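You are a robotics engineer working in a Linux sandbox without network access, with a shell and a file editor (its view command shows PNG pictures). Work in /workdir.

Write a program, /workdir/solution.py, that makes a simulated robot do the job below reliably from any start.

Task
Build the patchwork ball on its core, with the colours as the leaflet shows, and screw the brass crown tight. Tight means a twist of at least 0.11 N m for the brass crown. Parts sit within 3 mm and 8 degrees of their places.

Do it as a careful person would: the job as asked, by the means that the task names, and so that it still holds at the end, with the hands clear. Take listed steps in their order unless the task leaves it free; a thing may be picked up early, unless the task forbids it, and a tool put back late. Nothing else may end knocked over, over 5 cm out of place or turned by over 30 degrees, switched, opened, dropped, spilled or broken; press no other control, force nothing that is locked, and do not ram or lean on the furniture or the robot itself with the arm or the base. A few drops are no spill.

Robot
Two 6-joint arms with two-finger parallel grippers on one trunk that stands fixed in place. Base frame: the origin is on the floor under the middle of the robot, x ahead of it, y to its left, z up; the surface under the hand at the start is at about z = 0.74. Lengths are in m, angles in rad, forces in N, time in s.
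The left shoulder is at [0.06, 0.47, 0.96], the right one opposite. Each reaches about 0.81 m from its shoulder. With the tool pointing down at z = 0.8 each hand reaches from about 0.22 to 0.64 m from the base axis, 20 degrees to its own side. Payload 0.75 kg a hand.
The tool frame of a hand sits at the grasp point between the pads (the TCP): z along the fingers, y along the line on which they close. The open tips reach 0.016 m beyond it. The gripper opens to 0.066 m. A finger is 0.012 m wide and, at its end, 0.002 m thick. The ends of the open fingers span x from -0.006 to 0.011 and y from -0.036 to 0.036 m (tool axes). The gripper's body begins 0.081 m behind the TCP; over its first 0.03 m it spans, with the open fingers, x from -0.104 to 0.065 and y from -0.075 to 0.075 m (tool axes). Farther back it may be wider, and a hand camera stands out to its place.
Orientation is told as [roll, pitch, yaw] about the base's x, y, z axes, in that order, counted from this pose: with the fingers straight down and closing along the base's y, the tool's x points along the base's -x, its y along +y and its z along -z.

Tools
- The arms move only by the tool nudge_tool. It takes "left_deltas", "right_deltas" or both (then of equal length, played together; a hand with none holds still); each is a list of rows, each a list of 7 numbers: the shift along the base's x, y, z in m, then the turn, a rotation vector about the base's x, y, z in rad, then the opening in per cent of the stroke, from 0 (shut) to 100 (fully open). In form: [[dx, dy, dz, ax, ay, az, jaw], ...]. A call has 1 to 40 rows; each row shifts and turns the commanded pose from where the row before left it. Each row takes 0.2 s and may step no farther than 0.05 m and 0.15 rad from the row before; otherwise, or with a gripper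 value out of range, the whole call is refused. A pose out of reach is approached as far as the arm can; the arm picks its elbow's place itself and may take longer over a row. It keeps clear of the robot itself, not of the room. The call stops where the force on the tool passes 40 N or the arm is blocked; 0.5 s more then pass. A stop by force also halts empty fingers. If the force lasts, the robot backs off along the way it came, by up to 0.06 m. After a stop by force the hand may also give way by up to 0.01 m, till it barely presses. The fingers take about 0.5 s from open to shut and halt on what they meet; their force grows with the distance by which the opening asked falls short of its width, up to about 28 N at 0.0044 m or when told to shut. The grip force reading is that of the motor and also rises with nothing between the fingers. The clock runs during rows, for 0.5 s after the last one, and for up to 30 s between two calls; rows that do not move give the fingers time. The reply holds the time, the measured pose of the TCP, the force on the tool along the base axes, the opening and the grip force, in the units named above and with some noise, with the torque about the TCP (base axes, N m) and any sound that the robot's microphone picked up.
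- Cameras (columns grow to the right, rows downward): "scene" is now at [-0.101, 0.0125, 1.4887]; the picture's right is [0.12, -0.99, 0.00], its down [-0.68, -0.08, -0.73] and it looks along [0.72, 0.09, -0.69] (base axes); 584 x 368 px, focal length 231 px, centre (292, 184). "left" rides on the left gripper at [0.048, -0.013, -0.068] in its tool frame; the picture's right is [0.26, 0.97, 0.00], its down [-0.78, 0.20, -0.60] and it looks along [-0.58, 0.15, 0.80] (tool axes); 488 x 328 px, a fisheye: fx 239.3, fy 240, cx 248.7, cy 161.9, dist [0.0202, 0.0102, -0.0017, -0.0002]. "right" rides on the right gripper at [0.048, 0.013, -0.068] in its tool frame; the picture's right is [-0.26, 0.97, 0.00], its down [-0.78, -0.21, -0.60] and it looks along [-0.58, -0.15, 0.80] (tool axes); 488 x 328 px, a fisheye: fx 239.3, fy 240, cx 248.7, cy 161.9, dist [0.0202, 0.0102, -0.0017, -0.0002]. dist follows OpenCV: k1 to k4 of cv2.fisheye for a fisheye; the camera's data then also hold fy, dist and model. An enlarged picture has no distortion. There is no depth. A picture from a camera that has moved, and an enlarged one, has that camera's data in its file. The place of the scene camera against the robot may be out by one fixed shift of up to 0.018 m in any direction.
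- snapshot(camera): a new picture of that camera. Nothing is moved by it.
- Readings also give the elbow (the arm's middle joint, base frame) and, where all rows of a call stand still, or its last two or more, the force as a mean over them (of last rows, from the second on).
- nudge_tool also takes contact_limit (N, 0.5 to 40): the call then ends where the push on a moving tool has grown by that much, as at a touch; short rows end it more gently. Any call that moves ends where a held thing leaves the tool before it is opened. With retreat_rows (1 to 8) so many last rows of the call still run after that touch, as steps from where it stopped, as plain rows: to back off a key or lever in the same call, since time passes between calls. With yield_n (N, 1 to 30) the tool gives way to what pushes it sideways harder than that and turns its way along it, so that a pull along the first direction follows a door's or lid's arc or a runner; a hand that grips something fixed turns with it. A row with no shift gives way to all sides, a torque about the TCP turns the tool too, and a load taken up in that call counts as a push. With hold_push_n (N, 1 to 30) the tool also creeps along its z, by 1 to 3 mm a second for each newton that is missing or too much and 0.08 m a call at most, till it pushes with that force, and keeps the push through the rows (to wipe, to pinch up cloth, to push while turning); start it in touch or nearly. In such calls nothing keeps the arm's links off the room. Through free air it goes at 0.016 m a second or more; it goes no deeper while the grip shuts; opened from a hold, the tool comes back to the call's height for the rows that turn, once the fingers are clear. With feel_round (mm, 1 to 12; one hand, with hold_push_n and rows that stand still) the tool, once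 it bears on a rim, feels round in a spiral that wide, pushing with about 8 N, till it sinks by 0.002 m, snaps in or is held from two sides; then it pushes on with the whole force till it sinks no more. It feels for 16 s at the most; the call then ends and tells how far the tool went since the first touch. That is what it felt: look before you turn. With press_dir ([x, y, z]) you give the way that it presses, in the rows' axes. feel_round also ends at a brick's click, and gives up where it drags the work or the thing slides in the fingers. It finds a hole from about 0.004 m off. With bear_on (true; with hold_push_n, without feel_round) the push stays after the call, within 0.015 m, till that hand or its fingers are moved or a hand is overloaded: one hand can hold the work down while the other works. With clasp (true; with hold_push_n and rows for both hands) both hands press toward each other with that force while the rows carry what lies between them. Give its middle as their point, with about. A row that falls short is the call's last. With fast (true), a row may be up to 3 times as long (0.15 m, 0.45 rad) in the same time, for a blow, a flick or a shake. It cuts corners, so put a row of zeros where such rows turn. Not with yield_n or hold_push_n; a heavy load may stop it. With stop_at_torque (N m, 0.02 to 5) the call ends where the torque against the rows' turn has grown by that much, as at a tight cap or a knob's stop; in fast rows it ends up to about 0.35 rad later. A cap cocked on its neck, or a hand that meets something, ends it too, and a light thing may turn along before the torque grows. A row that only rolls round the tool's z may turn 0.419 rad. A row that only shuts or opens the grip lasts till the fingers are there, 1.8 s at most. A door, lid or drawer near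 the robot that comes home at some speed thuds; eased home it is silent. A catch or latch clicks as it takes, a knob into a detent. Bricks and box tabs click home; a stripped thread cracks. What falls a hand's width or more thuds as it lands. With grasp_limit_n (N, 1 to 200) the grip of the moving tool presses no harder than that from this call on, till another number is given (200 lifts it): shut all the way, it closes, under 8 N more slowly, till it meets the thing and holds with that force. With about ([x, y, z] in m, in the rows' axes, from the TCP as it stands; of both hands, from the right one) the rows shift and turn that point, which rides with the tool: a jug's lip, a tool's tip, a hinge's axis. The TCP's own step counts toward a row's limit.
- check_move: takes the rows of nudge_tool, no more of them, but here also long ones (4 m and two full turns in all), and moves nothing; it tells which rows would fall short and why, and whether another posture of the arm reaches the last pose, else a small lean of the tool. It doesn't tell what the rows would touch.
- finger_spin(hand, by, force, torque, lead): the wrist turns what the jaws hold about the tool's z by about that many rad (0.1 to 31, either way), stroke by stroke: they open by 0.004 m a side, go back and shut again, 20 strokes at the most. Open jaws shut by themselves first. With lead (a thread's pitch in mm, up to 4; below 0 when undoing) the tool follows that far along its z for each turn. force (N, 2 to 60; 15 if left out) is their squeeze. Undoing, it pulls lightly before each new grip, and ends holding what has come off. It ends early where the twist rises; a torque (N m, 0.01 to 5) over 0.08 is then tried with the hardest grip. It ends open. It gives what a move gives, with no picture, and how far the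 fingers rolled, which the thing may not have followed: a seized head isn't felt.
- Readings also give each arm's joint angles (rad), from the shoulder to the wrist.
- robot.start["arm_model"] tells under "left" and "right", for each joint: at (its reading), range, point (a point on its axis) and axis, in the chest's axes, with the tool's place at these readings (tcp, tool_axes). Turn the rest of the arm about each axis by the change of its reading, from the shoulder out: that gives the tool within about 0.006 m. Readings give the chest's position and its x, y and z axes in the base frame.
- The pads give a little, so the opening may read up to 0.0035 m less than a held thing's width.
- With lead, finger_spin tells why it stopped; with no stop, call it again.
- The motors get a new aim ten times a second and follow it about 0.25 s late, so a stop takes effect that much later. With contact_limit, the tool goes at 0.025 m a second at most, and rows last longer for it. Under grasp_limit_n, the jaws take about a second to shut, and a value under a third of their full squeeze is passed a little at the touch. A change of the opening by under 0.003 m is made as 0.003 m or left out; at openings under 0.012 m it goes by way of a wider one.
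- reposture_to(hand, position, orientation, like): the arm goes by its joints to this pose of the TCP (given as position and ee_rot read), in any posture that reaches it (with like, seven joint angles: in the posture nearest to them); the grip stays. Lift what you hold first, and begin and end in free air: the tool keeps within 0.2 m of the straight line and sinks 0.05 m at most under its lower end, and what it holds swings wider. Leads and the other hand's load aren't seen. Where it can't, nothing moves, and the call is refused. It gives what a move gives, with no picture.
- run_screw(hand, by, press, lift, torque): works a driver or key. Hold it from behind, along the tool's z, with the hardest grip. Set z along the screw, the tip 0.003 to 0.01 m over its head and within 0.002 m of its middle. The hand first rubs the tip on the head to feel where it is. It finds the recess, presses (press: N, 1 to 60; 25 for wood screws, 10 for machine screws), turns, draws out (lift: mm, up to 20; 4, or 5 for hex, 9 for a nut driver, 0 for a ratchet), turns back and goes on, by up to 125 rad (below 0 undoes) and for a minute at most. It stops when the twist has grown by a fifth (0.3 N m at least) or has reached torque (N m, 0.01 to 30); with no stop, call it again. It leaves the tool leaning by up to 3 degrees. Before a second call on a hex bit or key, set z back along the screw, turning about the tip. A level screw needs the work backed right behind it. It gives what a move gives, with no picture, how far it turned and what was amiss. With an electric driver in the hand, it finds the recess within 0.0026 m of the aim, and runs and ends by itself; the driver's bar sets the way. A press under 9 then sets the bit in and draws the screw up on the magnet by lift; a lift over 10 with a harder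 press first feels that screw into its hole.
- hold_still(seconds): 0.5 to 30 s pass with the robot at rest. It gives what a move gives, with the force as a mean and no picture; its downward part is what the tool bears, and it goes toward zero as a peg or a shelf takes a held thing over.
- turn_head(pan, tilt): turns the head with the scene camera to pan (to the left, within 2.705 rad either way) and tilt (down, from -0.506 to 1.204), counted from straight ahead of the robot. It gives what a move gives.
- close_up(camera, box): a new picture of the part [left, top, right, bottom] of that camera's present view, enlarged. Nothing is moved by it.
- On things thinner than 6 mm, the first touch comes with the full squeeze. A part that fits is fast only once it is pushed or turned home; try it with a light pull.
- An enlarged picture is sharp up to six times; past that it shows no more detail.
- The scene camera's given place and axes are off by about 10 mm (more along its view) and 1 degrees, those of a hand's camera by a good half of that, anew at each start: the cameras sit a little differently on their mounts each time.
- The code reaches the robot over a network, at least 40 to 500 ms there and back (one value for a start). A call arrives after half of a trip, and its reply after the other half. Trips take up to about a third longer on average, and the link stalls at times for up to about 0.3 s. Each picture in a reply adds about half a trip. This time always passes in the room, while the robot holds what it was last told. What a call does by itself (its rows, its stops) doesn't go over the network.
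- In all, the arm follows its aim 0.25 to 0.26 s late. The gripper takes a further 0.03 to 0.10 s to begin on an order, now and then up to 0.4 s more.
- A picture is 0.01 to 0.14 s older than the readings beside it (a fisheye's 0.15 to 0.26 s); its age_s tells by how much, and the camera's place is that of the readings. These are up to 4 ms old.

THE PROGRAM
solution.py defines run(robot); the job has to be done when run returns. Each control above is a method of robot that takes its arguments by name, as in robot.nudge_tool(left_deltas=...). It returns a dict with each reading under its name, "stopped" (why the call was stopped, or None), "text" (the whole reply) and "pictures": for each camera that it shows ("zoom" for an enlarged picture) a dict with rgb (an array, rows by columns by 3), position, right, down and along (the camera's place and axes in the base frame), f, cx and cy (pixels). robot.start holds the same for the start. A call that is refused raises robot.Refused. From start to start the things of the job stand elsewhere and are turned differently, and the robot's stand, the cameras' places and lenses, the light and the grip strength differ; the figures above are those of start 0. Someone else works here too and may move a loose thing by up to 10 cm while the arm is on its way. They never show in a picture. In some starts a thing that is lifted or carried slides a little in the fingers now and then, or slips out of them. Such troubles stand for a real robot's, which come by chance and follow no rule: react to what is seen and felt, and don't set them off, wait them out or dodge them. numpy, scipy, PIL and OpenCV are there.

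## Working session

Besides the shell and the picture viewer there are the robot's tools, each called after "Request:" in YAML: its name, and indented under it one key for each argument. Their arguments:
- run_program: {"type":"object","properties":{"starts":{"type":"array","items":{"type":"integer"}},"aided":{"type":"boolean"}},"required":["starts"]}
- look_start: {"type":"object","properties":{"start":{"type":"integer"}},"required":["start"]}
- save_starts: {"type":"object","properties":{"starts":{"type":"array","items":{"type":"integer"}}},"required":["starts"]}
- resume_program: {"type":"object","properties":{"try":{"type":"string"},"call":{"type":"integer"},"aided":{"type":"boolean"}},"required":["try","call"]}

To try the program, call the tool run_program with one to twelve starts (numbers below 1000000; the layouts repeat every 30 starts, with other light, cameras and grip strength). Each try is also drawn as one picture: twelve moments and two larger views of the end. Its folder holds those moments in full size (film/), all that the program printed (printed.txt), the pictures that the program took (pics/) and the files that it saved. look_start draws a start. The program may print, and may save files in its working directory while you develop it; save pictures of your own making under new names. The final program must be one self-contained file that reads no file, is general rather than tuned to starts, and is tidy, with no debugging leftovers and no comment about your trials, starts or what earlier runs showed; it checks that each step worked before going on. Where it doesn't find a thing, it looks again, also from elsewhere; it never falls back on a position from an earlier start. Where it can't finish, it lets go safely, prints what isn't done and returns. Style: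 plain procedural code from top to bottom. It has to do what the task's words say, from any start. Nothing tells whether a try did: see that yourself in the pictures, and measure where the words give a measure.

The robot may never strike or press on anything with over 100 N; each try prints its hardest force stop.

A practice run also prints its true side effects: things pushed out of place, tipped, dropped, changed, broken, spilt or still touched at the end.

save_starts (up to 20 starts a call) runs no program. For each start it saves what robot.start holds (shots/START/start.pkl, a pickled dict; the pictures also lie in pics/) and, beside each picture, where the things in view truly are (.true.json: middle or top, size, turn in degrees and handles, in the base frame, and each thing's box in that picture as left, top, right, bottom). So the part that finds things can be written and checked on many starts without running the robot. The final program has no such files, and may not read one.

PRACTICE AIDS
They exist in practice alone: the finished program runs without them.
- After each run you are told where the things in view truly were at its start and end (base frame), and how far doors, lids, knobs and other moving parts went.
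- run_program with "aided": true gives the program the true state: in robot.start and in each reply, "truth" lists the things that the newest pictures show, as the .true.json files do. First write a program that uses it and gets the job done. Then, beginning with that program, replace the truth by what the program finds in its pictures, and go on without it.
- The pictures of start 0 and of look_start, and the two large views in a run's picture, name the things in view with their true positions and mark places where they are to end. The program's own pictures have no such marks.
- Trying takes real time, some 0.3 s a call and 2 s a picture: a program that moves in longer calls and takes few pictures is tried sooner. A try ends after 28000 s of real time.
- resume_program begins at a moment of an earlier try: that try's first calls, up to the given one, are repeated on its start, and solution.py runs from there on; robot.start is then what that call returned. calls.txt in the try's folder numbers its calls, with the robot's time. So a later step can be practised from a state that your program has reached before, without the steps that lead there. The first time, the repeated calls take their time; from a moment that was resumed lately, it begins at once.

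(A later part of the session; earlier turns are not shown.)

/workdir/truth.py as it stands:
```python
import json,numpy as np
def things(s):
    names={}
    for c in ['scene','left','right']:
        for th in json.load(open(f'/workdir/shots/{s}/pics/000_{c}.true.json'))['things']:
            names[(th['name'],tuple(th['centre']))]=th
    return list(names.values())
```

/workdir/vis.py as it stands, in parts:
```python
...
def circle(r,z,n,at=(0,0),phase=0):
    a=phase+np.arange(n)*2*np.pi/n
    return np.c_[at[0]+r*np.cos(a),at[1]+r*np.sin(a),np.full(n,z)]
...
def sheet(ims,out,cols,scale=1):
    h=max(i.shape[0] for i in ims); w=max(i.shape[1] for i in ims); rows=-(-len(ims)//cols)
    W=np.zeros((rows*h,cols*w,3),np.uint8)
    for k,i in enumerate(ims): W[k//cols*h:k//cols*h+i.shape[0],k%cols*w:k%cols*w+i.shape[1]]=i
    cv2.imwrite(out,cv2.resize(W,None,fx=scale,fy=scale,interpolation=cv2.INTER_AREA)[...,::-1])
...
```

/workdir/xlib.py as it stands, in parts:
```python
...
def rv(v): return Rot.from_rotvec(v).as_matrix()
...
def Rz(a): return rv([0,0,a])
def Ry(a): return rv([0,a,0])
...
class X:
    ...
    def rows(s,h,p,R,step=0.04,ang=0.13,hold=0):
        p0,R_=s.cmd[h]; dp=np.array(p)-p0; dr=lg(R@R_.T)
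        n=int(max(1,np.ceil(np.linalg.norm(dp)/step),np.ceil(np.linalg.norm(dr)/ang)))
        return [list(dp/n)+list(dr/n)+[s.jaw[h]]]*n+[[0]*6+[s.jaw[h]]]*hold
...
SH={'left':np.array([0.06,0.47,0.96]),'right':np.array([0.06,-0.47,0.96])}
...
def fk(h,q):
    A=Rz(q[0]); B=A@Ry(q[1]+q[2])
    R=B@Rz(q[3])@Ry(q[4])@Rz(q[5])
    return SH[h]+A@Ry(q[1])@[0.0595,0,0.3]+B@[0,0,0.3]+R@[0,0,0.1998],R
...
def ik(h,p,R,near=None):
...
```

```bash
cd /workdir; cat > lay.py <<'E'
from truth import *; import cv2
from vis import sheet
ims=[]
for s in range(30):
    T=things(s); im=np.full((200,330,3),235,np.uint8); k=250
    P=lambda x,y:(int(165-y*k),int(215-x*k))
    for y in(.47,-.47):
        cv2.circle(im,P(.06,y),int(.58*k),(170,170,170),1); cv2.circle(im,P(.06,y),int(.72*k),(210,210,210),1)
    cv2.line(im,P(.16,.6),P(.16,-.6),(0,0,0),1)
    for t in T:
        x,y,z=t['centre']; n=t['name']; a=np.radians(t['yaw']); sx,sy=t['size'][:2]
        if 'board' in n or 'rest' in n:
            c=[P(x+np.cos(a)*u*sx/2-np.sin(a)*v*sy/2,y+np.sin(a)*u*sx/2+np.cos(a)*v*sy/2) for u,v in((1,1),(1,-1),(-1,-1),(-1,1))]; cv2.polylines(im,[np.array(c)],True,(150,100,40),1)
        elif 'segment' in n:
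            col={'r':(220,0,0),'b':(0,0,220),'c':(170,160,100)}[n[0]]
            c=[P(x+np.cos(a)*u-np.sin(a)*v,y+np.sin(a)*u+np.cos(a)*v) for u,v in((-.022,.006),(.015,.027),(.022,0),(.015,-.027),(-.022,-.006))]; cv2.fillPoly(im,[np.array(c)],col)
        elif 'core' in n: cv2.circle(im,P(x,y),int(.06*k),(0,0,0),-1)
        elif 'ring' in n: cv2.circle(im,P(x,y),int(.056*k),(200,160,0),2)
        elif 'crown' in n: cv2.circle(im,P(x,y),int(.028*k),(255,140,0),-1)
        else: print(s,n,t['centre'])
    cv2.putText(im,str(s),(3,15),0,.5,(0,0,0)); cv2.rectangle(im,(0,0),(329,199),(0,0,0)); ims.append(im)
sheet(ims,'pics/lay.png',5)
E
python3 lay.py | head
```

```text
5 cream lantern panel [0.53, 0.835, 0.815]
25 cream lantern panel [0.53, 0.735, 0.815]
```

View /workdir/pics/lay.png

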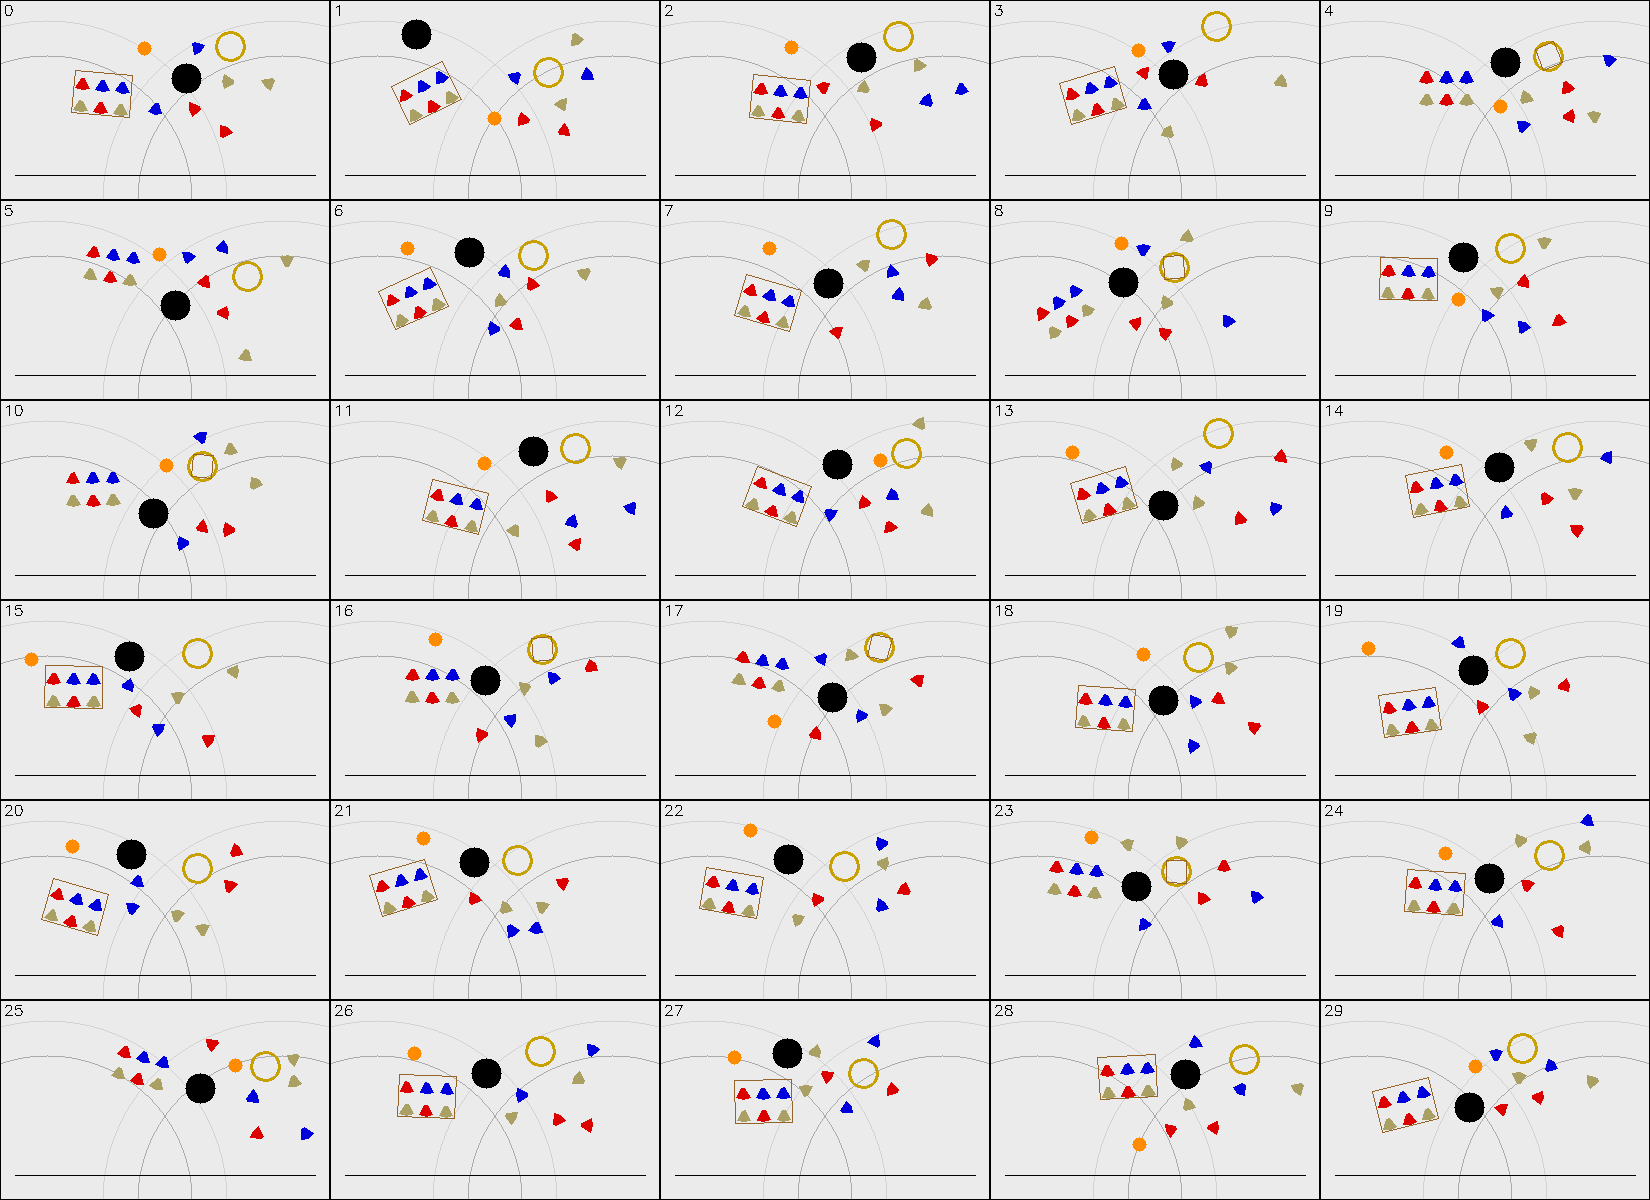

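```bash
cd /workdir; python3 -c "
import cv2,numpy as np
from vis import sheet
ims=[cv2.imread(f'shots/{s}/pics/000_scene.png')[90:320,130:470,::-1] for s in range(30)]
sheet(ims,'pics/a.png',6,0.8)"
```

```text
(no output)
```

View /workdir/pics/a.png

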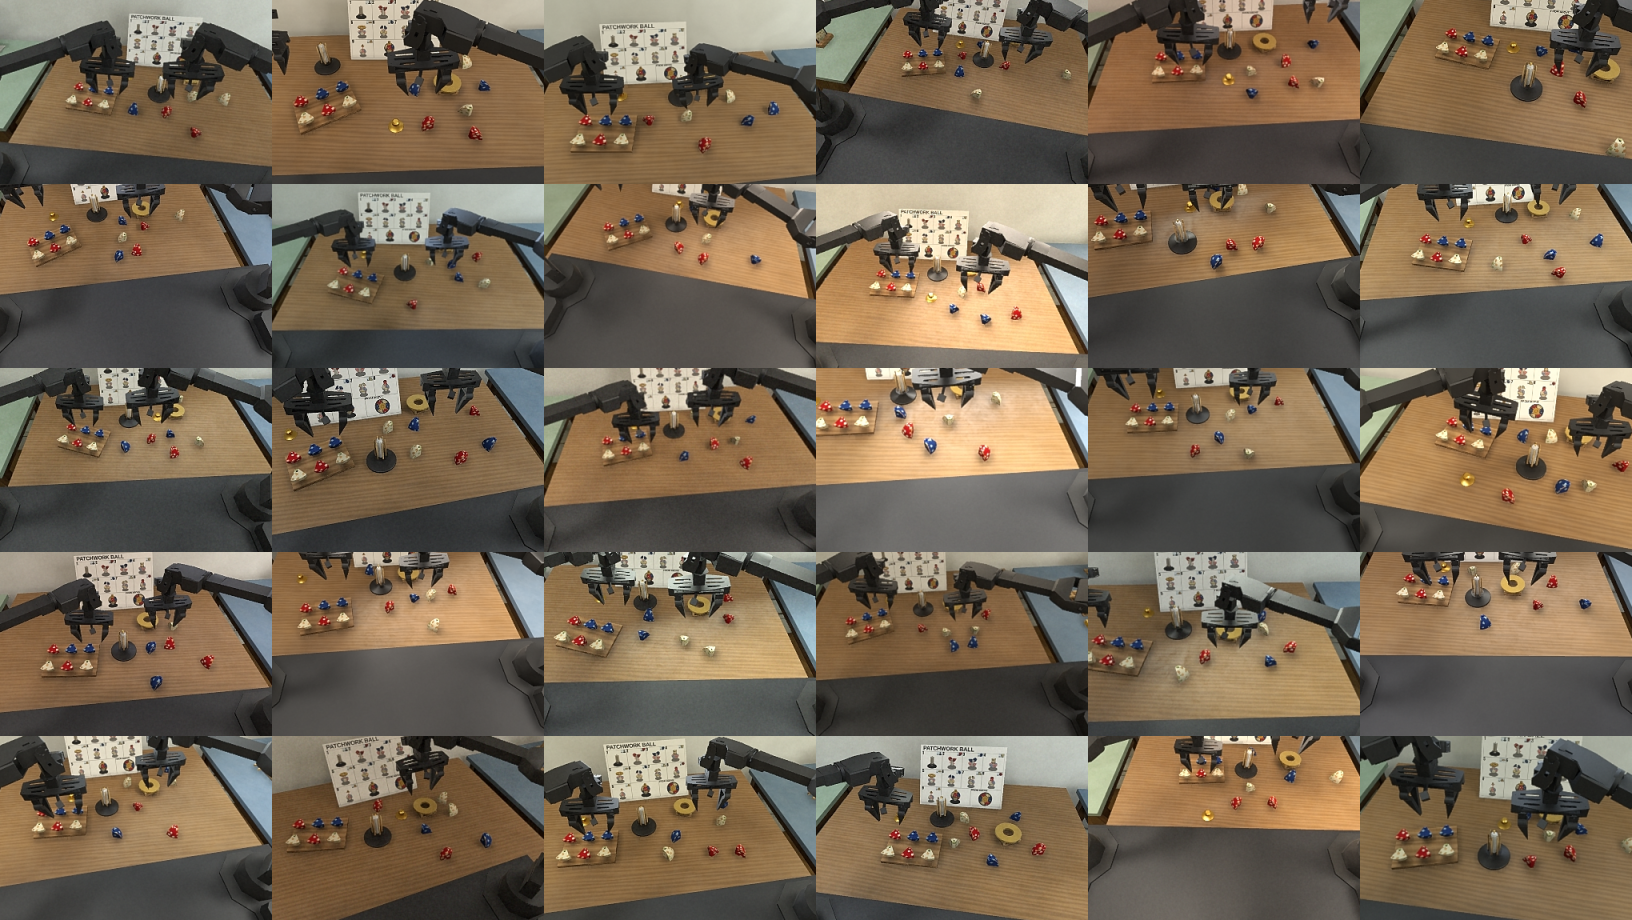

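```bash
cd /workdir; python3 -c "
import pickle,numpy as np
from truth import *
for s in range(0,30,3):
    d=pickle.load(open(f'shots/{s}/start.pkl','rb'))
    print(s,d['chest position'],d['arm_model']['left'][0] if isinstance(d['arm_model']['left'],list) else str(d['arm_model']['left'])[:150],[t['foot_top_z'] for t in things(s) if 'core' in t['name']],d['left_gripper_width'])
print(d.keys()); print(d['arm_model']['left']); print(d['text'][:1500])
"; cat runs/005_start10/calls.txt | head -20; ls runs/009_start10
```

```text
0 [0.0, -0.0001, 0.96] {'at': [1.04807, 0.22637, 0.0, 1.25681, 0.00052, 1.68162, 1.04353], 'range': [[-3.05433, 3.05433], [-1.81514, 1.22173], [0.0, 0.0], [0.03491, 3.10669] [[0.74, 0.88]] 0.066
3 [0.0001, 0.0002, 0.9598] {'at': [0.88453, 0.18309, 0.0, 1.3748, -0.00017, 1.6064, 0.88052], 'range': [[-3.05433, 3.05433], [-1.81514, 1.22173], [0.0, 0.0], [0.03491, 3.10669], [[0.74, 0.88]] 0.066
6 [0.0002, -0.0001, 0.96] {'at': [0.41836, 0.20839, 0.0, 1.40098, 0.00122, 1.55439, 0.41504], 'range': [[-3.05433, 3.05433], [-1.81514, 1.22173], [0.0, 0.0], [0.03491, 3.10669] [[0.74, 0.88]] 0.066
9 [0.0, 0.0002, 0.9598] {'at': [0.72623, 0.20595, 0.0, 1.41232, 0.00157, 1.54584, 0.72274], 'range': [[-3.05433, 3.05433], [-1.81514, 1.22173], [0.0, 0.0], [0.03491, 3.10669] [[0.74, 0.88]] 0.0659
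12 [-0.0, -0.0001, 0.9601] {'at': [0.90513, 0.2906, 0.0, 1.32994, 0.0007, 1.54479, 0.89972], 'range': [[-3.05433, 3.05433], [-1.81514, 1.22173], [0.0, 0.0], [0.03491, 3.10669],  [[0.74, 0.88]] 0.066
15 [0.0, -0.0001, 0.96] {'at': [0.5058, -0.19338, 0.0, 1.66993, -0.00175, 1.68512, 0.5037], 'range': [[-3.05433, 3.05433], [-1.81514, 1.22173], [0.0, 0.0], [0.03491, 3.10669] [[0.74, 0.88]] 0.066
18 [0.0001, 0.0001, 0.9599] {'at': [0.95155, 0.5126, 0.0, 1.13307, 0.00192, 1.51826, 0.94597], 'range': [[-3.05433, 3.05433], [-1.81514, 1.22173], [0.0, 0.0], [0.03491, 3.10669], [[0.74, 0.88]] 0.066
21 [0.0, 0.0002, 0.96] {'at': [0.70913, 0.13998, 0.0, 1.505, 0.00122, 1.51791, 0.70546], 'range': [[-3.05433, 3.05433], [-1.81514, 1.22173], [0.0, 0.0], [0.03491, 3.10669],  [[0.74, 0.88]] 0.0659
24 [0.0001, -0.0001, 0.96] {'at': [1.05121, 0.25307, 0.0, 1.24058, 0.00105, 1.66976, 1.04632], 'range': [[-3.05433, 3.05433], [-1.81514, 1.22173], [0.0, 0.0], [0.03491, 3.10669] [[0.74, 0.88]] 0.0659
27 [0.0, -0.0001, 0.96] {'at': [0.60231, 0.03735, 0.0, 1.7017, 0.00052, 1.42227, 0.60039], 'range': [[-3.05433, 3.05433], [-1.81514, 1.22173], [0.0, 0.0], [0.03491, 3.10669], [[0.74, 0.88]] 0.066
dict_keys(['stopped', 'text', 'time', 'left_position', 'left_ee_rot', 'left_wrist_force', 'left_torque', 'left_gripper_width', 'left_gripper_force', 'left_joint angles', 'left_elbow', 'right_position', 'right_ee_rot', 'right_wrist_force', 'right_torque', 'right_gripper_width', 'right_gripper_force', 'right_joint angles', 'right_elbow', 'chest position', 'chest axes', 'head pan, tilt', 'pictures', 'arm_model'])
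{'at': [0.60231, 0.03735, 0.0, 1.7017, 0.00052, 1.42227, 0.60039], 'range': [[-3.05433, 3.05433], [-1.81514, 1.22173], [0.0, 0.0], [0.03491, 3.10669], [-3.05433, 3.05433], [-1.8326, 2.19911], [-3.05433, 3.05433]], 'point': [[0.06, 0.47, -0.048], [0.06, 0.47, 0.0], [0.06, 0.47, 0.0], [0.1183, 0.4299, 0.2976], [0.2807, 0.3182, 0.2641], [0.362, 0.2624, 0.2474], [0.3602, 0.2635, 0.1426]], 'axis': [[0.0, 0.0, -1.0], [0.5666, 0.824, 0.0], [0.0, 0.0, 0.0], [0.5666, 0.824, 0.0], [-0.8124, 0.5586, 0.1674], [0.5665, 0.8241, -0.0006], [0.0165, -0.0106, 0.9998]], 'slides': [False, False, False, False, False, False, False], 'tcp': [0.3588, 0.2645, 0.0477], 'tool_axes': [[-0.9999, 0.001, 0.0157], [0.0011, 0.9999, 0.0106], [-0.0157, 0.0106, -0.9998]]}
time: 0.0
left_position: [0.359, 0.2643, 1.0076]
left_ee_rot: [0.011, 0.016, -0.001]
left_wrist_force: [-0.3, 0.4, -0.6]
left_torque: [0.03, 0.0, -0.01]
left_gripper_width: 0.066
left_gripper_force: 0.1
left_joint angles: [0.602, 0.037, 0.0, 1.702, 0.0, 1.422, 0.6]
left_elbow: [0.1181, 0.4301, 1.258]
right_position: [0.361, -0.6702, 1.0034]
right_ee_rot: [0.014, 0.025, -0.004]
right_wrist_force: [-0.6, 0.6, 0.5]
right_torque: [-0.04, 0.01, 0.01]
right_gripper_width: 0.066
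right_gripper_force: 0.0
right_joint angles: [-0.585, 0.044, 0.0, 1.709, -0.002, 1.417, -0.583]
right_elbow: [0.1199, -0.5101, 1.257]
chest position: [0.0, -0.0001, 0.96]
chest axes: [[1.0, -0.0004, 0.0], [0.0004, 1.0, 0.0], [0.0, 0.0, 1.0]]
head pan, tilt: [0.138, 0.75]
1 1.7 s nudge_tool
2 3.7 s nudge_tool
3 5.5 s nudge_tool
4 5.8 s snapshot
5 6.2 s close_up
6 8.8 s nudge_tool
7 9.0 s snapshot
8 9.5 s close_up
9 11.4 s nudge_tool
10 11.8 s snapshot
11 12.2 s close_up
12 13.3 s nudge_tool
13 13.5 s snapshot
14 14.0 s close_up
15 15.6 s nudge_tool
16 15.9 s snapshot
17 16.3 s close_up
18 17.5 s nudge_tool
19 18.0 s snapshot
20 18.4 s close_up
calls.txt
film
film.png
log.pkl
pics
printed.txt
solution.py
```

```bash
cd /workdir; python3 -c "
import pickle,numpy as np
from xlib import *
np.set_printoptions(precision=1,suppress=True,linewidth=170)
for run in ('009_start10','009_start29'):
  L=pickle.load(open(f'runs/{run}/log.pkl','rb'))
  for h in ('left','right'):
    M=[r for t,r in L if t=='mv' and r['h']==h]
    q=np.array([r['q'] for r in M]); qc=np.array([r['qc'] for r in M]); e=(qc-q)[1:]*1e3; d=np.diff(qc,axis=0)
    print(run,h)
    for j in range(6):
        up=e[d[:,j]>.04,j]; dn=e[d[:,j]<-.04,j]
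        print('  j',j,'up %.1f+-%.1f dn %.1f+-%.1f'%(up.mean(),up.std(),dn.mean() if len(dn) else 0,dn.std() if len(dn) else 0),len(up),len(dn))
" 2>&1 | grep -v Warn; ls runs/00[56]_start10; cat runs/006_start10/solution.py; head -40 runs/006_start10/printed.txt | cut -c1-170
```

```text
009_start10 left
  j 0 up 3.3+-7.4 dn -4.1+-4.9 12 8
  j 1 up -5.8+-11.7 dn -16.8+-13.6 9 10
  j 2 up 9.2+-14.1 dn 7.0+-20.9 10 12
  j 3 up 11.4+-20.3 dn -14.9+-30.3 11 11
  j 4 up -28.4+-21.0 dn -17.6+-23.4 12 10
  j 5 up 16.3+-29.4 dn -6.3+-25.5 6 15
009_start10 right
  j 0 up 4.5+-7.7 dn -2.9+-7.5 8 10
  j 1 up -3.5+-19.5 dn -23.3+-14.0 9 10
  j 2 up 22.6+-21.2 dn 11.8+-38.5 12 10
  j 3 up 9.8+-24.0 dn -13.2+-23.9 12 10
  j 4 up -29.5+-35.9 dn -37.8+-29.5 10 12
  j 5 up 7.2+-24.1 dn -6.7+-21.6 5 17
009_start29 left
  j 0 up 5.0+-7.3 dn -4.9+-4.3 12 8
  j 1 up -5.3+-12.0 dn -17.4+-12.0 9 10
  j 2 up 5.0+-13.1 dn 1.9+-22.3 10 12
  j 3 up 11.1+-20.1 dn -13.3+-26.7 11 11
  j 4 up -22.6+-21.9 dn -11.0+-20.5 12 10
  j 5 up 18.1+-25.9 dn -5.7+-24.4 6 15
009_start29 right
  j 0 up 2.6+-7.5 dn -1.8+-7.3 8 10
  j 1 up 0.3+-16.5 dn -25.9+-16.8 10 8
  j 2 up 20.3+-22.0 dn -0.6+-35.4 11 10
  j 3 up 13.0+-25.2 dn -11.5+-25.2 10 10
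  j 4 up -19.5+-33.1 dn -38.1+-29.0 10 12
  j 5 up 7.1+-20.6 dn -7.1+-22.7 4 17
runs/005_start10:
calls.txt
film
film.png
log.pkl
pics
printed.txt
solution.py

runs/006_start10:
calls.txt
film
film.png
pics
printed.txt
solution.py
import sys; sys.path.insert(0,'/workdir')
from xlib import *
def run(robot):
    x=X(robot)
    x.move('left',[0.3,0.3,1.0],R0)
    x.move('right',[0.3,-0.3,0.95],R0)
    def chk(h,p,R):
        r=robot.check_move(**{h+'_deltas':x.rows(h,p,R)}); print('CHECK',p,r.keys(),r['text'][:900])
    chk('right',[0.29,-0.3,0.8],Rz(45*D)@Ry(-45*D)@R0)
    chk('right',[0.7,-0.3,0.8],R0)
    chk('right',[0.18,-0.1,0.8],R0)
    chk('right',[0.35,-0.3,0.9],R0)
    r=x.move('right',[0.7,-0.3,0.95],R0); print(r['text']); print([k for k in r])
    x.move('right',[0.7,-0.3,0.95],R0)
    x.move('right',[0.6,-0.3,0.95],R0)
    x.move('right',[0.4,-0.3,0.95],R0)
    x.cmd['right']=x.pose('right')
    r=x.move('right',[0.4,-0.47,0.70],R0,contact_limit=5); print(r['text'])
    x.cmd['right']=x.pose('right')
    x.move('right',x.cmd['right'][0])
    x.move('right',x.cmd['right'][0]+[0,0,0.05])
    x.move('right',x.cmd['right'][0]+[0,0,-0.03])
    r=robot.hold_still(seconds=2); x.r=r; x.say('right')
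    r=robot.turn_head(pan=0,tilt=0.9); print(r['pictures'].keys())
 t1.7 l [0.3002 0.2994 1.0039] err [ 0.2 -0.6  3.9] [-0.1  0.  -0.1] F [5.7, -4.7, 1.7] w 0.066 0.1 
 t3.7 r [ 0.3002 -0.2975  0.9555] err [0.2 2.5 5.5] [ 0.2 -0.  -0.3] F [5.2, 4.7, 1.6] w 0.066 0.0 
CHECK [0.29, -0.3, 0.8] dict_keys(['stopped', 'text', 'right hand would fall short', 'pictures']) right hand would fall short: row 7, 8, 9 (row 7: the arm can't take that
CHECK [0.7, -0.3, 0.8] dict_keys(['stopped', 'text', 'right hand would fall short', 'pictures']) right hand would fall short: row 10, 11 (row 10: joint 2 at its end (1 is
CHECK [0.18, -0.1, 0.8] dict_keys(['stopped', 'text', 'right hand would fall short', 'pictures']) right hand would fall short: row 7 (row 7: the arm would meet the robot'
CHECK [0.35, -0.3, 0.9] dict_keys(['stopped', 'text', 'every row is in reach', 'pictures']) every row is in reach
 t7.5 r [ 0.6061 -0.2986  0.9434] err [-93.9   1.4  -6.6] [0.3 1.4 0.1] F [-4.3, -0.3, -1.2] w 0.066 0.0 
time: 7.5
left_position: [0.2991, 0.3002, 1.0026]
left_ee_rot: [-0.002, 0.002, -0.002]
left_wrist_force: [4.2, -3.9, 1.1]
left_torque: [0.06, 0.05, 0.03]
left_gripper_width: 0.066
left_gripper_force: 0.1
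left_joint angles: [0.616, -0.195, 0.0, 1.979, 0.003, 1.36, 0.613]
left_elbow: [0.0601, 0.4698, 1.2662]
right_position: [0.6061, -0.2986, 0.9434]
right_ee_rot: [0.005, 0.024, 0.002]
right_wrist_force: [-4.3, -0.3, -1.2]
right_torque: [-0.1, 0.11, -0.11]
right_gripper_width: 0.066
right_gripper_force: 0.0
right_joint angles: [0.3, 1.018, 0.0, 0.297, 0.014, 1.85, 0.302]
right_elbow: [0.3341, -0.385, 1.0671]
right hand out of reach, approached as far as the arm can: row 8 (row 8: the arm is stretched; short by 0.011 m and 0.0 rad)
right joints allow a turn about the tool's z of: [2.618, -3.316]
chest position: [-0.0002, -0.0, 0.9602]
chest axes: [[1.0, 0.0, 0.0], [0.0, 1.0, 0.0], [0.0, 0.0, 1.0]]
head pan, tilt: [-0.171, 1.03]
['stopped', 'text', 'time', 'left_position', 'left_ee_rot', 'left_wrist_force', 'left_torque', 'left_gripper_width', 'left_gripper_force', 'left_joint angles', 'left_elbo
 t8.5 r [ 0.6089 -0.2978  0.9394] err [-91.1   2.2 -10.6] [0.5 1.  0.1] F [10.3, 4.7, -2.2] w 0.066 0.0 
 t10.1 r [ 0.5098 -0.3015  0.9441] err [-90.2  -1.5  -5.9] [0.4 1.  0.1] F [14.1, 4.0, 1.4] w 0.066 0.1 
 t11.9 r [ 0.3092 -0.2994  0.9542] err [-90.8   0.6   4.2] [0.6 0.1 0.1] F [6.7, 4.0, 2.3] w 0.066 0.0 
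 t21.9 r [ 0.3652 -0.4159  0.7816] err [-34.8  54.1  81.6] [ 0.6  0.4 -0.1] F [1.9, -1.6, -5.3] w 0.066 0.0 stopped in row 6 (right hand): the force on the tool changed b
time: 21.9
left_position: [0.2987, 0.3006, 1.0025]
left_ee_rot: [-0.003, 0.002, -0.002]
left_wrist_force: [2.0, -0.8, 1.2]
left_torque: [0.05, 0.09, 0.0]
left_gripper_width: 0.066
```

```bash
cd /workdir; cat > k2.py <<'E'
import pickle,numpy as np
from xlib import *
from scipy.optimize import least_squares
np.set_printoptions(precision=1,suppress=True,linewidth=170)
def jac(h,q):
    A=Rz(q[0]); B=A@Ry(q[1]+q[2]); C=B@Rz(q[3]); Dd=C@Ry(q[4]); R=Dd@Rz(q[5])
    s=SH[h]; e=s+A@Ry(q[1])@[0.0595,0,0.3]; w=e+B@[0,0,0.3]; t=w+R@[0,0,.1998]
    P,Ax=[s,s,e,w,w,w],[np.array([0,0,1.]),A[:,1],A[:,1],B[:,2],C[:,1],R[:,2]]
    return np.array([np.r_[np.cross(a,t-p),a] for p,a in zip(P,Ax)]).T
for run in ('005_start10','009_start10','009_start29'):
  L=pickle.load(open(f'runs/{run}/log.pkl','rb'))
  for h in ('left','right'):
    M=[r for t,r in L if t=='mv' and r['h']==h]
    if len(M)<8: continue
    q=np.array([r['q'] for r in M]); tau=np.array([-jac(h,r['q']).T@np.r_[r['F'],r['T']] for r in M])
    def E(x):
        return np.array([ik(h,fk(h,r['qc'])[0]+x[:3],fk(h,r['qc'])[1]@rv(x[3:6])) for r in M])-q
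    f=lambda x:(E(x)-tau/x[6:12]-x[12:]*[0,1,1,0,1,0]).ravel()*1e3
    x=least_squares(f,np.r_[np.zeros(6),200,200,200,20,20,20,np.zeros(6)],x_scale='jac').x
    d=np.diff(q,axis=0); e=E(x)[1:]*1e3; t=tau[1:]
    print(run,h,len(M),'off',x[:6]*1e3,'k',x[6:12],'sag',x[12:]*1e3,'res',f(x).reshape(-1,6).std(0))
    for j in range(6):
        u,n=d[:,j]>.01,d[:,j]<-.01
        print('   j',j,'up %.1f+-%.1f dn %.1f+-%.1f   tau up %.2f+-%.2f dn %.2f+-%.2f'%(e[u,j].mean(),e[u,j].std(),e[n,j].mean(),e[n,j].std(),t[u,j].mean(),t[u,j].std(),t[n,j].mean(),t[n,j].std()))
E
python3 k2.py 2>&1 | grep -v Warn
```

```text
009_start10 left 24 off [ -0.6  -0.    8.7  17.3 -13.    1.6] k [2.5e+02 2.7e+10 4.2e+02 1.7e+09 7.3e+08 2.5e+01] sag [391882.2    -20.1     -7.3     -0.      -1.1      0. ] res [ 3.  10.1  4.1  4.2  4.4  3. ]
   j 0 up 2.2+-1.3 dn -3.7+-1.7   tau up 0.09+-0.36 dn -0.21+-0.42
   j 1 up -10.6+-2.4 dn -29.1+-4.8   tau up -0.83+-0.92 dn -0.53+-0.66
   j 2 up -1.4+-2.3 dn -15.3+-4.6   tau up 2.63+-0.65 dn -3.21+-1.06
   j 3 up 3.0+-1.7 dn -3.8+-3.0   tau up 0.00+-0.21 dn 0.04+-0.19
   j 4 up 0.9+-3.8 dn -2.8+-4.0   tau up -1.82+-1.43 dn 1.39+-1.19
   j 5 up 3.7+-3.1 dn -3.9+-2.0   tau up 0.07+-0.02 dn -0.09+-0.05
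009_start10 right 24 off [ -1.3  -0.7  12.1 -19.5 -16.   -0. ] k [6.5e+02 6.7e+10 4.7e+02 1.6e+02 1.7e+09 3.1e+01] sag [-1.1e+11 -2.8e+01 -1.9e-01 -6.7e-13 -2.9e+00  0.0e+00] res [ 4.1 11.5  5.   5.3  4.8  5.2]
   j 0 up 5.0+-2.0 dn -2.1+-2.0   tau up 0.23+-0.67 dn -0.28+-0.77
   j 1 up -16.9+-2.3 dn -39.7+-5.9   tau up -1.29+-1.55 dn -0.24+-0.94
   j 2 up 6.1+-4.2 dn -10.0+-4.1   tau up 2.90+-1.48 dn -4.11+-0.96
   j 3 up 5.2+-3.1 dn -3.9+-4.1   tau up -0.03+-0.18 dn -0.08+-0.25
   j 4 up 0.7+-3.4 dn -5.6+-4.0   tau up -2.67+-1.87 dn 1.49+-1.77
   j 5 up 5.2+-2.6 dn -3.4+-5.0   tau up 0.08+-0.05 dn -0.09+-0.04
009_start29 left 24 off [ -0.4  -0.3   7.3  15.6 -13.3  -0.6] k [2.8e+02 1.8e+10 4.5e+02 8.9e+08 3.4e+08 1.9e+01] sag [367127.1    -17.9    -10.6      0.       1.4      0. ] res [ 4.3 10.2  5.2  4.3  3.9  3.5]
   j 0 up 3.8+-1.2 dn -4.7+-1.1   tau up 0.18+-0.37 dn -0.34+-0.63
   j 1 up -8.3+-2.9 dn -27.3+-3.8   tau up -0.94+-0.87 dn -0.66+-0.89
   j 2 up -4.4+-2.1 dn -18.9+-4.7   tau up 2.58+-0.95 dn -3.23+-0.89
   j 3 up 3.6+-3.3 dn -2.8+-2.7   tau up -0.06+-0.18 dn 0.05+-0.22
   j 4 up 2.8+-3.4 dn 0.5+-3.3   tau up -1.81+-1.41 dn 1.39+-1.30
   j 5 up 4.4+-3.7 dn -6.1+-3.4   tau up 0.08+-0.03 dn -0.11+-0.04
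009_start29 right 24 off [ -0.8   0.2  10.9 -22.6 -13.7  -2.5] k [1.0e+03 5.1e+10 3.7e+02 6.5e+02 1.4e+09 1.6e+01] sag [-5.5e+08 -2.1e+01 -1.4e+01 -5.3e-11  1.2e+00  0.0e+00] res [ 2.9 12.8  5.5  5.3  5.5  5. ]
   j 0 up 3.9+-2.0 dn -0.3+-1.4   tau up 0.32+-0.74 dn -0.31+-0.66
   j 1 up -8.5+-2.3 dn -33.9+-6.6   tau up -0.91+-1.38 dn 0.29+-0.78
   j 2 up -4.8+-2.8 dn -24.9+-5.1   tau up 3.39+-0.92 dn -3.70+-0.92
   j 3 up 2.2+-5.9 dn -2.8+-3.7   tau up -0.00+-0.20 dn -0.04+-0.19
   j 4 up 5.1+-5.3 dn -1.0+-3.1   tau up -2.38+-1.78 dn 1.77+-2.06
   j 5 up 6.6+-5.6 dn -6.8+-5.0   tau up 0.09+-0.02 dn -0.11+-0.05
```

```bash
mkdir -p /workdir/src; cd /workdir/src; cat > a_geometry.py <<'E'
import cv2
import numpy as np
from numpy.linalg import inv, norm
from scipy.spatial import ConvexHull
from scipy.spatial.transform import Rotation

MM = 1e-3
DEG = np.pi / 180
TABLE = 0.74
UP = np.array([0.0, 0.0, 1.0])


# ---------------------------------------------------------------- frames

def turn(vector):
    return cv2.Rodrigues(np.array(vector, float))[0]


def rotvec(R):
    return Rotation.from_matrix(R).as_rotvec()


def frame(place=(0, 0, 0), R=None):
    T = np.eye(4)
    T[:3, 3] = place
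    if R is not None:
        T[:3, :3] = R
    return T


def shift(x=0, y=0, z=0):
    return frame((x, y, z))


def about_x(angle):
    c, s = np.cos(angle), np.sin(angle)
    return np.array([[1, 0, 0, 0], [0, c, -s, 0], [0, s, c, 0], [0, 0, 0, 1]])


def about_y(angle):
    c, s = np.cos(angle), np.sin(angle)
    return np.array([[c, 0, s, 0], [0, 1, 0, 0], [-s, 0, c, 0], [0, 0, 0, 1]])


def about_z(angle):
    c, s = np.cos(angle), np.sin(angle)
    return np.array([[c, -s, 0, 0], [s, c, 0, 0], [0, 0, 1, 0], [0, 0, 0, 1]])


def apply(T, points):
    return np.asarray(points) @ T[:3, :3].T + T[:3, 3]


def difference(A, B, pivot=(0, 0, 0)):
    """The shift of the pivot and the turn that lead from pose B to pose A."""
    return np.r_[apply(A, pivot) - apply(B, pivot), rotvec(A[:3, :3] @ B[:3, :3].T)]


def displaced(T, step, pivot=(0, 0, 0)):
    centre, R = apply(T, pivot), turn(step[3:])
    return frame(centre + step[:3] - R @ centre, R) @ T


def heading(T):
    return np.arctan2(T[1, 0], T[0, 0])


def wrap(angle):
    return (angle + np.pi) % (2 * np.pi) - np.pi
E
cat > d_arm.py <<'E'


# ---------------------------------------------------------------- arms

SIDE = {"left": 1, "right": -1}
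LOWEST = np.array([-3.054, -1.815, 0.035, -3.054, -1.833, -3.054])
HIGHEST = np.array([3.054, 1.2217, 3.107, 3.054, 2.199, 3.054])
FRICTION = np.array([3.5, 10.0, 7.5, 3.3, 2.0, 4.5]) * 1e-3  # how far a moving joint trails its command
DOWN = about_y(np.pi)
READINGS = {}
ARM = {hand: {"offset": np.zeros(6), "slack": np.zeros(6), "jaw": 100} for hand in SIDE}


def shoulder(hand):
    return np.array([0.06, 0.47 * SIDE[hand], 0.96])


def forward(hand, q):
    return (frame(shoulder(hand)) @ about_z(q[0]) @ about_y(q[1]) @ shift(0.0595, 0, 0.3) @ about_y(q[2])
            @ shift(z=0.3) @ about_z(q[3]) @ about_y(q[4]) @ about_z(q[5]) @ shift(z=0.1998))


def inverse(hand, T):
    """The joint angles for a tool pose, or None beyond the arm's length."""
    upper, bend = np.hypot(0.0595, 0.3), np.arctan2(0.0595, 0.3)
    wrist = apply(T, (0, 0, -0.1998)) - shoulder(hand)
    cosine = (wrist @ wrist - upper ** 2 - 0.09) / (0.6 * upper)
    if abs(cosine) > 1:
        return None
    elbow = np.arccos(cosine)
    swing = np.arctan2(wrist[1], wrist[0])
    lean = np.arctan2(norm(wrist[:2]), wrist[2]) - np.arctan2(0.3 * np.sin(elbow), upper + 0.3 * cosine)
    M = (about_z(swing) @ about_y(lean + elbow)).T[:3, :3] @ T[:3, :3]
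    return np.array([swing, lean - bend, elbow + bend, np.arctan2(M[1, 2], M[0, 2]),
                     np.arccos(np.clip(M[2, 2], -1, 1)), np.arctan2(M[2, 1], -M[2, 0])])


def motor_angles(hand):
    R = Rotation.from_euler("xyz", READINGS[hand + "_ee_rot"]).as_matrix()
    return inverse(hand, frame(READINGS[hand + "_position"], R) @ DOWN)


def joints(hand):
    return motor_angles(hand) + ARM[hand]["offset"]


def tool(hand):
    return forward(hand, joints(hand))


def opening(hand):
    return READINGS[hand + "_gripper_width"]


def rows_through(hand, path):
    poses = [forward(hand, q - ARM[hand]["offset"]) for q in path]
    return [[*difference(b, a).tolist(), ARM[hand]["jaw"]] for a, b in zip(poses, poses[1:])]


def play(robot, hand, rows, **options):
    """Send rows; tell whether all of them ran."""
    for first in range(0, len(rows), 40):
        reply = robot.nudge_tool(**{hand + "_deltas": rows[first:first + 40]}, **options)
        READINGS.update(reply)
        if reply["stopped"] or any("out of reach" in key for key in reply):
            print("cut short:", reply["stopped"], [(k, v) for k, v in reply.items() if "out of reach" in k])
            return False
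    return True
E
cat > ../build.py <<'E'
import sys,glob
parts=sorted(glob.glob('/workdir/src/[a-y]_*.py'))
src=''.join(open(p).read() for p in parts)
open('/workdir/lib.py','w').write(src)
if len(sys.argv)>1: open('/workdir/solution.py','w').write(src+''.join(open(a).read() for a in sys.argv[1:]))
E
mkdir -p ../exp; cat > ../exp/e1.py <<'E'

np.set_printoptions(precision=1,suppress=True,linewidth=170)
def follow(robot,hand,goal,n,hold,centre):
    q=joints(hand); a=ARM[hand]; d=goal-q
    s=np.where(abs(d)>0.4e-3,FRICTION*np.sign(d),a['slack'])
    path=[q+a['slack']]+[q+d*(i+1)/n+s for i in range(n)]+[goal+s]*hold+[goal]*centre
    play(robot,hand,rows_through(hand,path)); a['slack']=s*(1-centre)
def run(robot):
    READINGS.update(robot.start); rng=np.random.default_rng(0); h='left'
    follow(robot,'right',inverse('right',shift(.3,-.4,1.05)@DOWN),12,0,0)
    for centre,hold in((0,0),(0,2),(1,2),(1,4)):
      print('centre',centre,'hold',hold)
      for k in range(4):
        T=shift(.28+rng.uniform(-.04,.04),rng.uniform(-.02,.2),.9)@about_z(rng.uniform(-1,1))@DOWN; g=inverse(h,T)
        for it in range(5):
            follow(robot,h,g,16 if it==0 else 1,hold,centre)
            e=difference(tool(h),T); print('  ',it,(joints(h)-g)*1e3,e[:3]*1e3,e[3:]/DEG,READINGS['left_wrist_force'])
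        A=tool(h); READINGS.update(robot.hold_still(seconds=3)); print('   creep',difference(tool(h),A)*1e3)
E
cd ..; python3 build.py exp/e1.py
```

```text
(no output)
```

Request:
run_program:
  starts: [10]
  aided: true

```text
start 10: the program ran to its end; ended at 234 s after 97 calls; force stops 0; side effects: none; picture: runs/010_start10/film.png
truly, at the start (base frame, m): ball core stand middle [0.408, 0.047, 0.81], turned 4.0 degrees; red ball segment middle [0.457, 0.287, 0.773], turned -179.0 degrees; blue ball segment middle [0.549, 0.209, 0.773], turned -179.0 degrees; cream ball segment middle [0.456, 0.367, 0.773], turned -179.0 degrees; red ball segment middle [0.546, 0.369, 0.773], turned -179.0 degrees; blue ball segment middle [0.547, 0.289, 0.773], turned -179.0 degrees; cream ball segment middle [0.459, 0.207, 0.773], turned -179.0 degrees; blue ball segment middle [0.708, -0.146, 0.761], turned 18.0 degrees; cream ball segment middle [0.524, -0.361, 0.761], turned -33.0 degrees; red ball segment middle [0.341, -0.255, 0.761], turned 86.0 degrees; blue ball segment middle [0.286, -0.073, 0.761], turned 93.0 degrees; cream ball segment middle [0.664, -0.263, 0.761], turned -174.0 degrees; red ball segment middle [0.352, -0.147, 0.761], turned -71.0 degrees; gold braid ring middle [0.595, -0.151, 0.768], turned -95.0 degrees; brass crown middle [0.599, -0.004, 0.756], turned 56.0 degrees; ring rest middle [0.595, -0.151, 0.752], turned -95.0 degrees
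truly, at the end (base frame, m): ball core stand middle [0.408, 0.047, 0.81], turned 4.0 degrees; red ball segment middle [0.457, 0.287, 0.773], turned -179.0 degrees; blue ball segment middle [0.549, 0.209, 0.773], turned -179.0 degrees; cream ball segment middle [0.456, 0.367, 0.773], turned -179.0 degrees; red ball segment middle [0.546, 0.369, 0.773], turned -179.0 degrees; blue ball segment middle [0.547, 0.289, 0.773], turned -179.0 degrees; cream ball segment middle [0.459, 0.207, 0.773], turned -179.0 degrees; blue ball segment middle [0.708, -0.146, 0.761], turned 18.0 degrees; cream ball segment middle [0.524, -0.361, 0.761], turned -33.0 degrees; red ball segment middle [0.341, -0.255, 0.761], turned 86.0 degrees; blue ball segment middle [0.286, -0.073, 0.761], turned 93.0 degrees; cream ball segment middle [0.664, -0.263, 0.761], turned -174.0 degrees; red ball segment middle [0.352, -0.147, 0.761], turned -71.0 degrees; gold braid ring middle [0.595, -0.151, 0.768], turned -95.0 degrees; brass crown middle [0.599, -0.004, 0.756], turned 56.0 degrees; segment peg board middle [0.516, 0.288, 0.757], turned -89.0 degrees
] [0.5, -3.2, -1.7]
   creep [ 0.   0.   0.2 -0.  -0.  -0. ]
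   0 [ -3.6  -2.9  -0.1  13.2   3.2 -10.2] [0.5 0.8 1.3] [ 0.4 -0.6  0.1] [2.7, -2.2, -0.4]
   1 [-4.3 -2.1 -1.  -3.   3.5 -2.6] [-2.2 -1.1  1.2] [-0.1  0.1 -0. ] [-0.9, 0.5, -0.2]
   2 [ 0.9  1.7 -0.6  3.1  3.4  0.1] [ 0.5  1.  -0.6] [ 0.3  0.  -0. ] [-2.1, 1.9, -1.2]
   3 [ 1.3  0.3  0.6 -6.8 -4.2  5.5] [-0.2 -0.9 -0.3] [-0.4  0.2 -0.1] [-0.8, 1.2, -1.2]
   4 [-0.2  1.4 -5.2  6.2 -0.8 -3.2] [ 1.8 -0.9  0.8] [-0.  -0.4  0. ] [2.8, -5.6, 0.0]
   creep [-0.1  0.2 -0.1 -0.  -0.  -0. ]
centre 1 hold 4
   0 [-13.2   3.2 -12.   20.7  22.6 -22.1] [-1.3 -0.3  2. ] [ 1.3 -0.4 -0.1] [1.4, -2.7, -0.6]
   1 [ 2.9 -3.1  2.  -0.4 -6.2  3.2] [1.2 0.  0.6] [-0.3 -0.2 -0. ] [2.3, -1.9, 0.0]
   2 [-2.1 -0.3  1.9  6.5  4.8 -4.2] [-0.7  1.5 -0.4] [ 0.5 -0.  -0.1] [0.4, -1.2, -1.0]
   3 [ 0.4 -0.  -1.1 -3.3  0.4 -3.8] [-0.2 -0.5  0.3] [-0.1  0.1  0.3] [-0.6, 0.9, -0.9]
   4 [-0.1  0.2  2.4  1.7 -0.2  0.2] [-0.3  0.8 -0.7] [ 0.2  0.  -0.1] [-1.1, 1.3, -2.1]
   creep [ 0.2 -0.3  0.4 -1.3 -1.5 -0. ]
   0 [ 11.6  15.5 -18.6 -23.2  24.6  20.9] [ 0.7  0.1 -1.4] [0.4 1.7 0. ] [-0.2, 0.6, -0.6]
   1 [ 1.1  0.3  4.4  1.7 -3.4  2.1] [ 0.3  1.1 -1.3] [ 0.1 -0.  -0.1] [-0.9, 2.7, -2.2]
   2 [-1.3 -0.3 -2.2 -4.7  2.8 -1.6] [-1.1 -0.8  0.7] [-0.1  0.2  0.1] [-1.1, 1.4, -1.7]
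   3 [-1.2  0.3  2.5  1.7 -1.5  3.8] [-0.4  0.4 -0.8] [ 0.1 -0.  -0.3] [-0.7, 1.3, -2.0]
   4 [-0.3 -0.3 -6.6 -0.7 -0.2 -3.3] [ 0.9 -2.   1.9] [-0.4 -0.2  0.2] [2.7, -5.8, 0.1]
   creep [ 0.   0.3 -0.1  0.   0.   0. ]
   0 [-0.7  0.8  5.4 11.6 -1.2 -7.4] [ 1.   2.2 -1.9] [ 0.6 -0.4  0.2] [-1.7, 2.4, -1.0]
   1 [-0.8 -0.8 -2.6 -8.7 -1.5  3.3] [-1.2 -1.9  1.1] [-0.5  0.3 -0.1] [-1.1, 2.4, 0.5]
   2 [-0.8  2.   2.3  5.8 -1.1 -1.5] [ 0.4  0.9 -1.6] [ 0.3 -0.2 -0.1] [1.2, 0.3, 0.5]
   3 [ 0.3  1.9 -2.1 -6.7 -0.9  5.8] [-0.6 -1.1 -0.3] [-0.2  0.3 -0.2] [0.5, -0.6, 0.0]
   4 [ 0.4  1.8  2.6  4.8  0.9 -7. ] [ 0.5  1.5 -1.6] [ 0.4 -0.1  0.3] [-0.1, -1.8, -1.0]
   creep [-0.1 -0.2  0.3 -2.   0.4 -0. ]
   0 [-5.8  7.8 -6.7 13.1 -0.5 -4.7] [ 0.4 -1.5 -2. ] [ 0.4 -0.6 -0.2] [5.6, -9.6, 1.1]
   1 [-0.7 -2.5  4.4 -1.4  0.6 -4.9] [-1.1  0.7 -0. ] [0.1 0.1 0.3] [2.2, -6.1, -0.3]
   2 [-0.2 -1.5 -6.4 -0.8  5.   2.4] [ 0.2 -0.9  2.6] [-0.2 -0.  -0.1] [1.1, -4.9, 0.7]
   3 [ 0.2 -1.4  2.4  3.  -1.8 -0.2] [ 0.5  0.5 -0. ] [ 0.  -0.2 -0. ] [1.8, -3.3, 0.1]
   4 [-0.2 -1.4  1.4  0.  -0.  -1.8] [-0.2  0.2  0.3] [0.  0.  0.1] [1.4, -3.0, 0.4]
   creep [ 0.   0.1 -0.1 -0.  -0.  -0. ]
```

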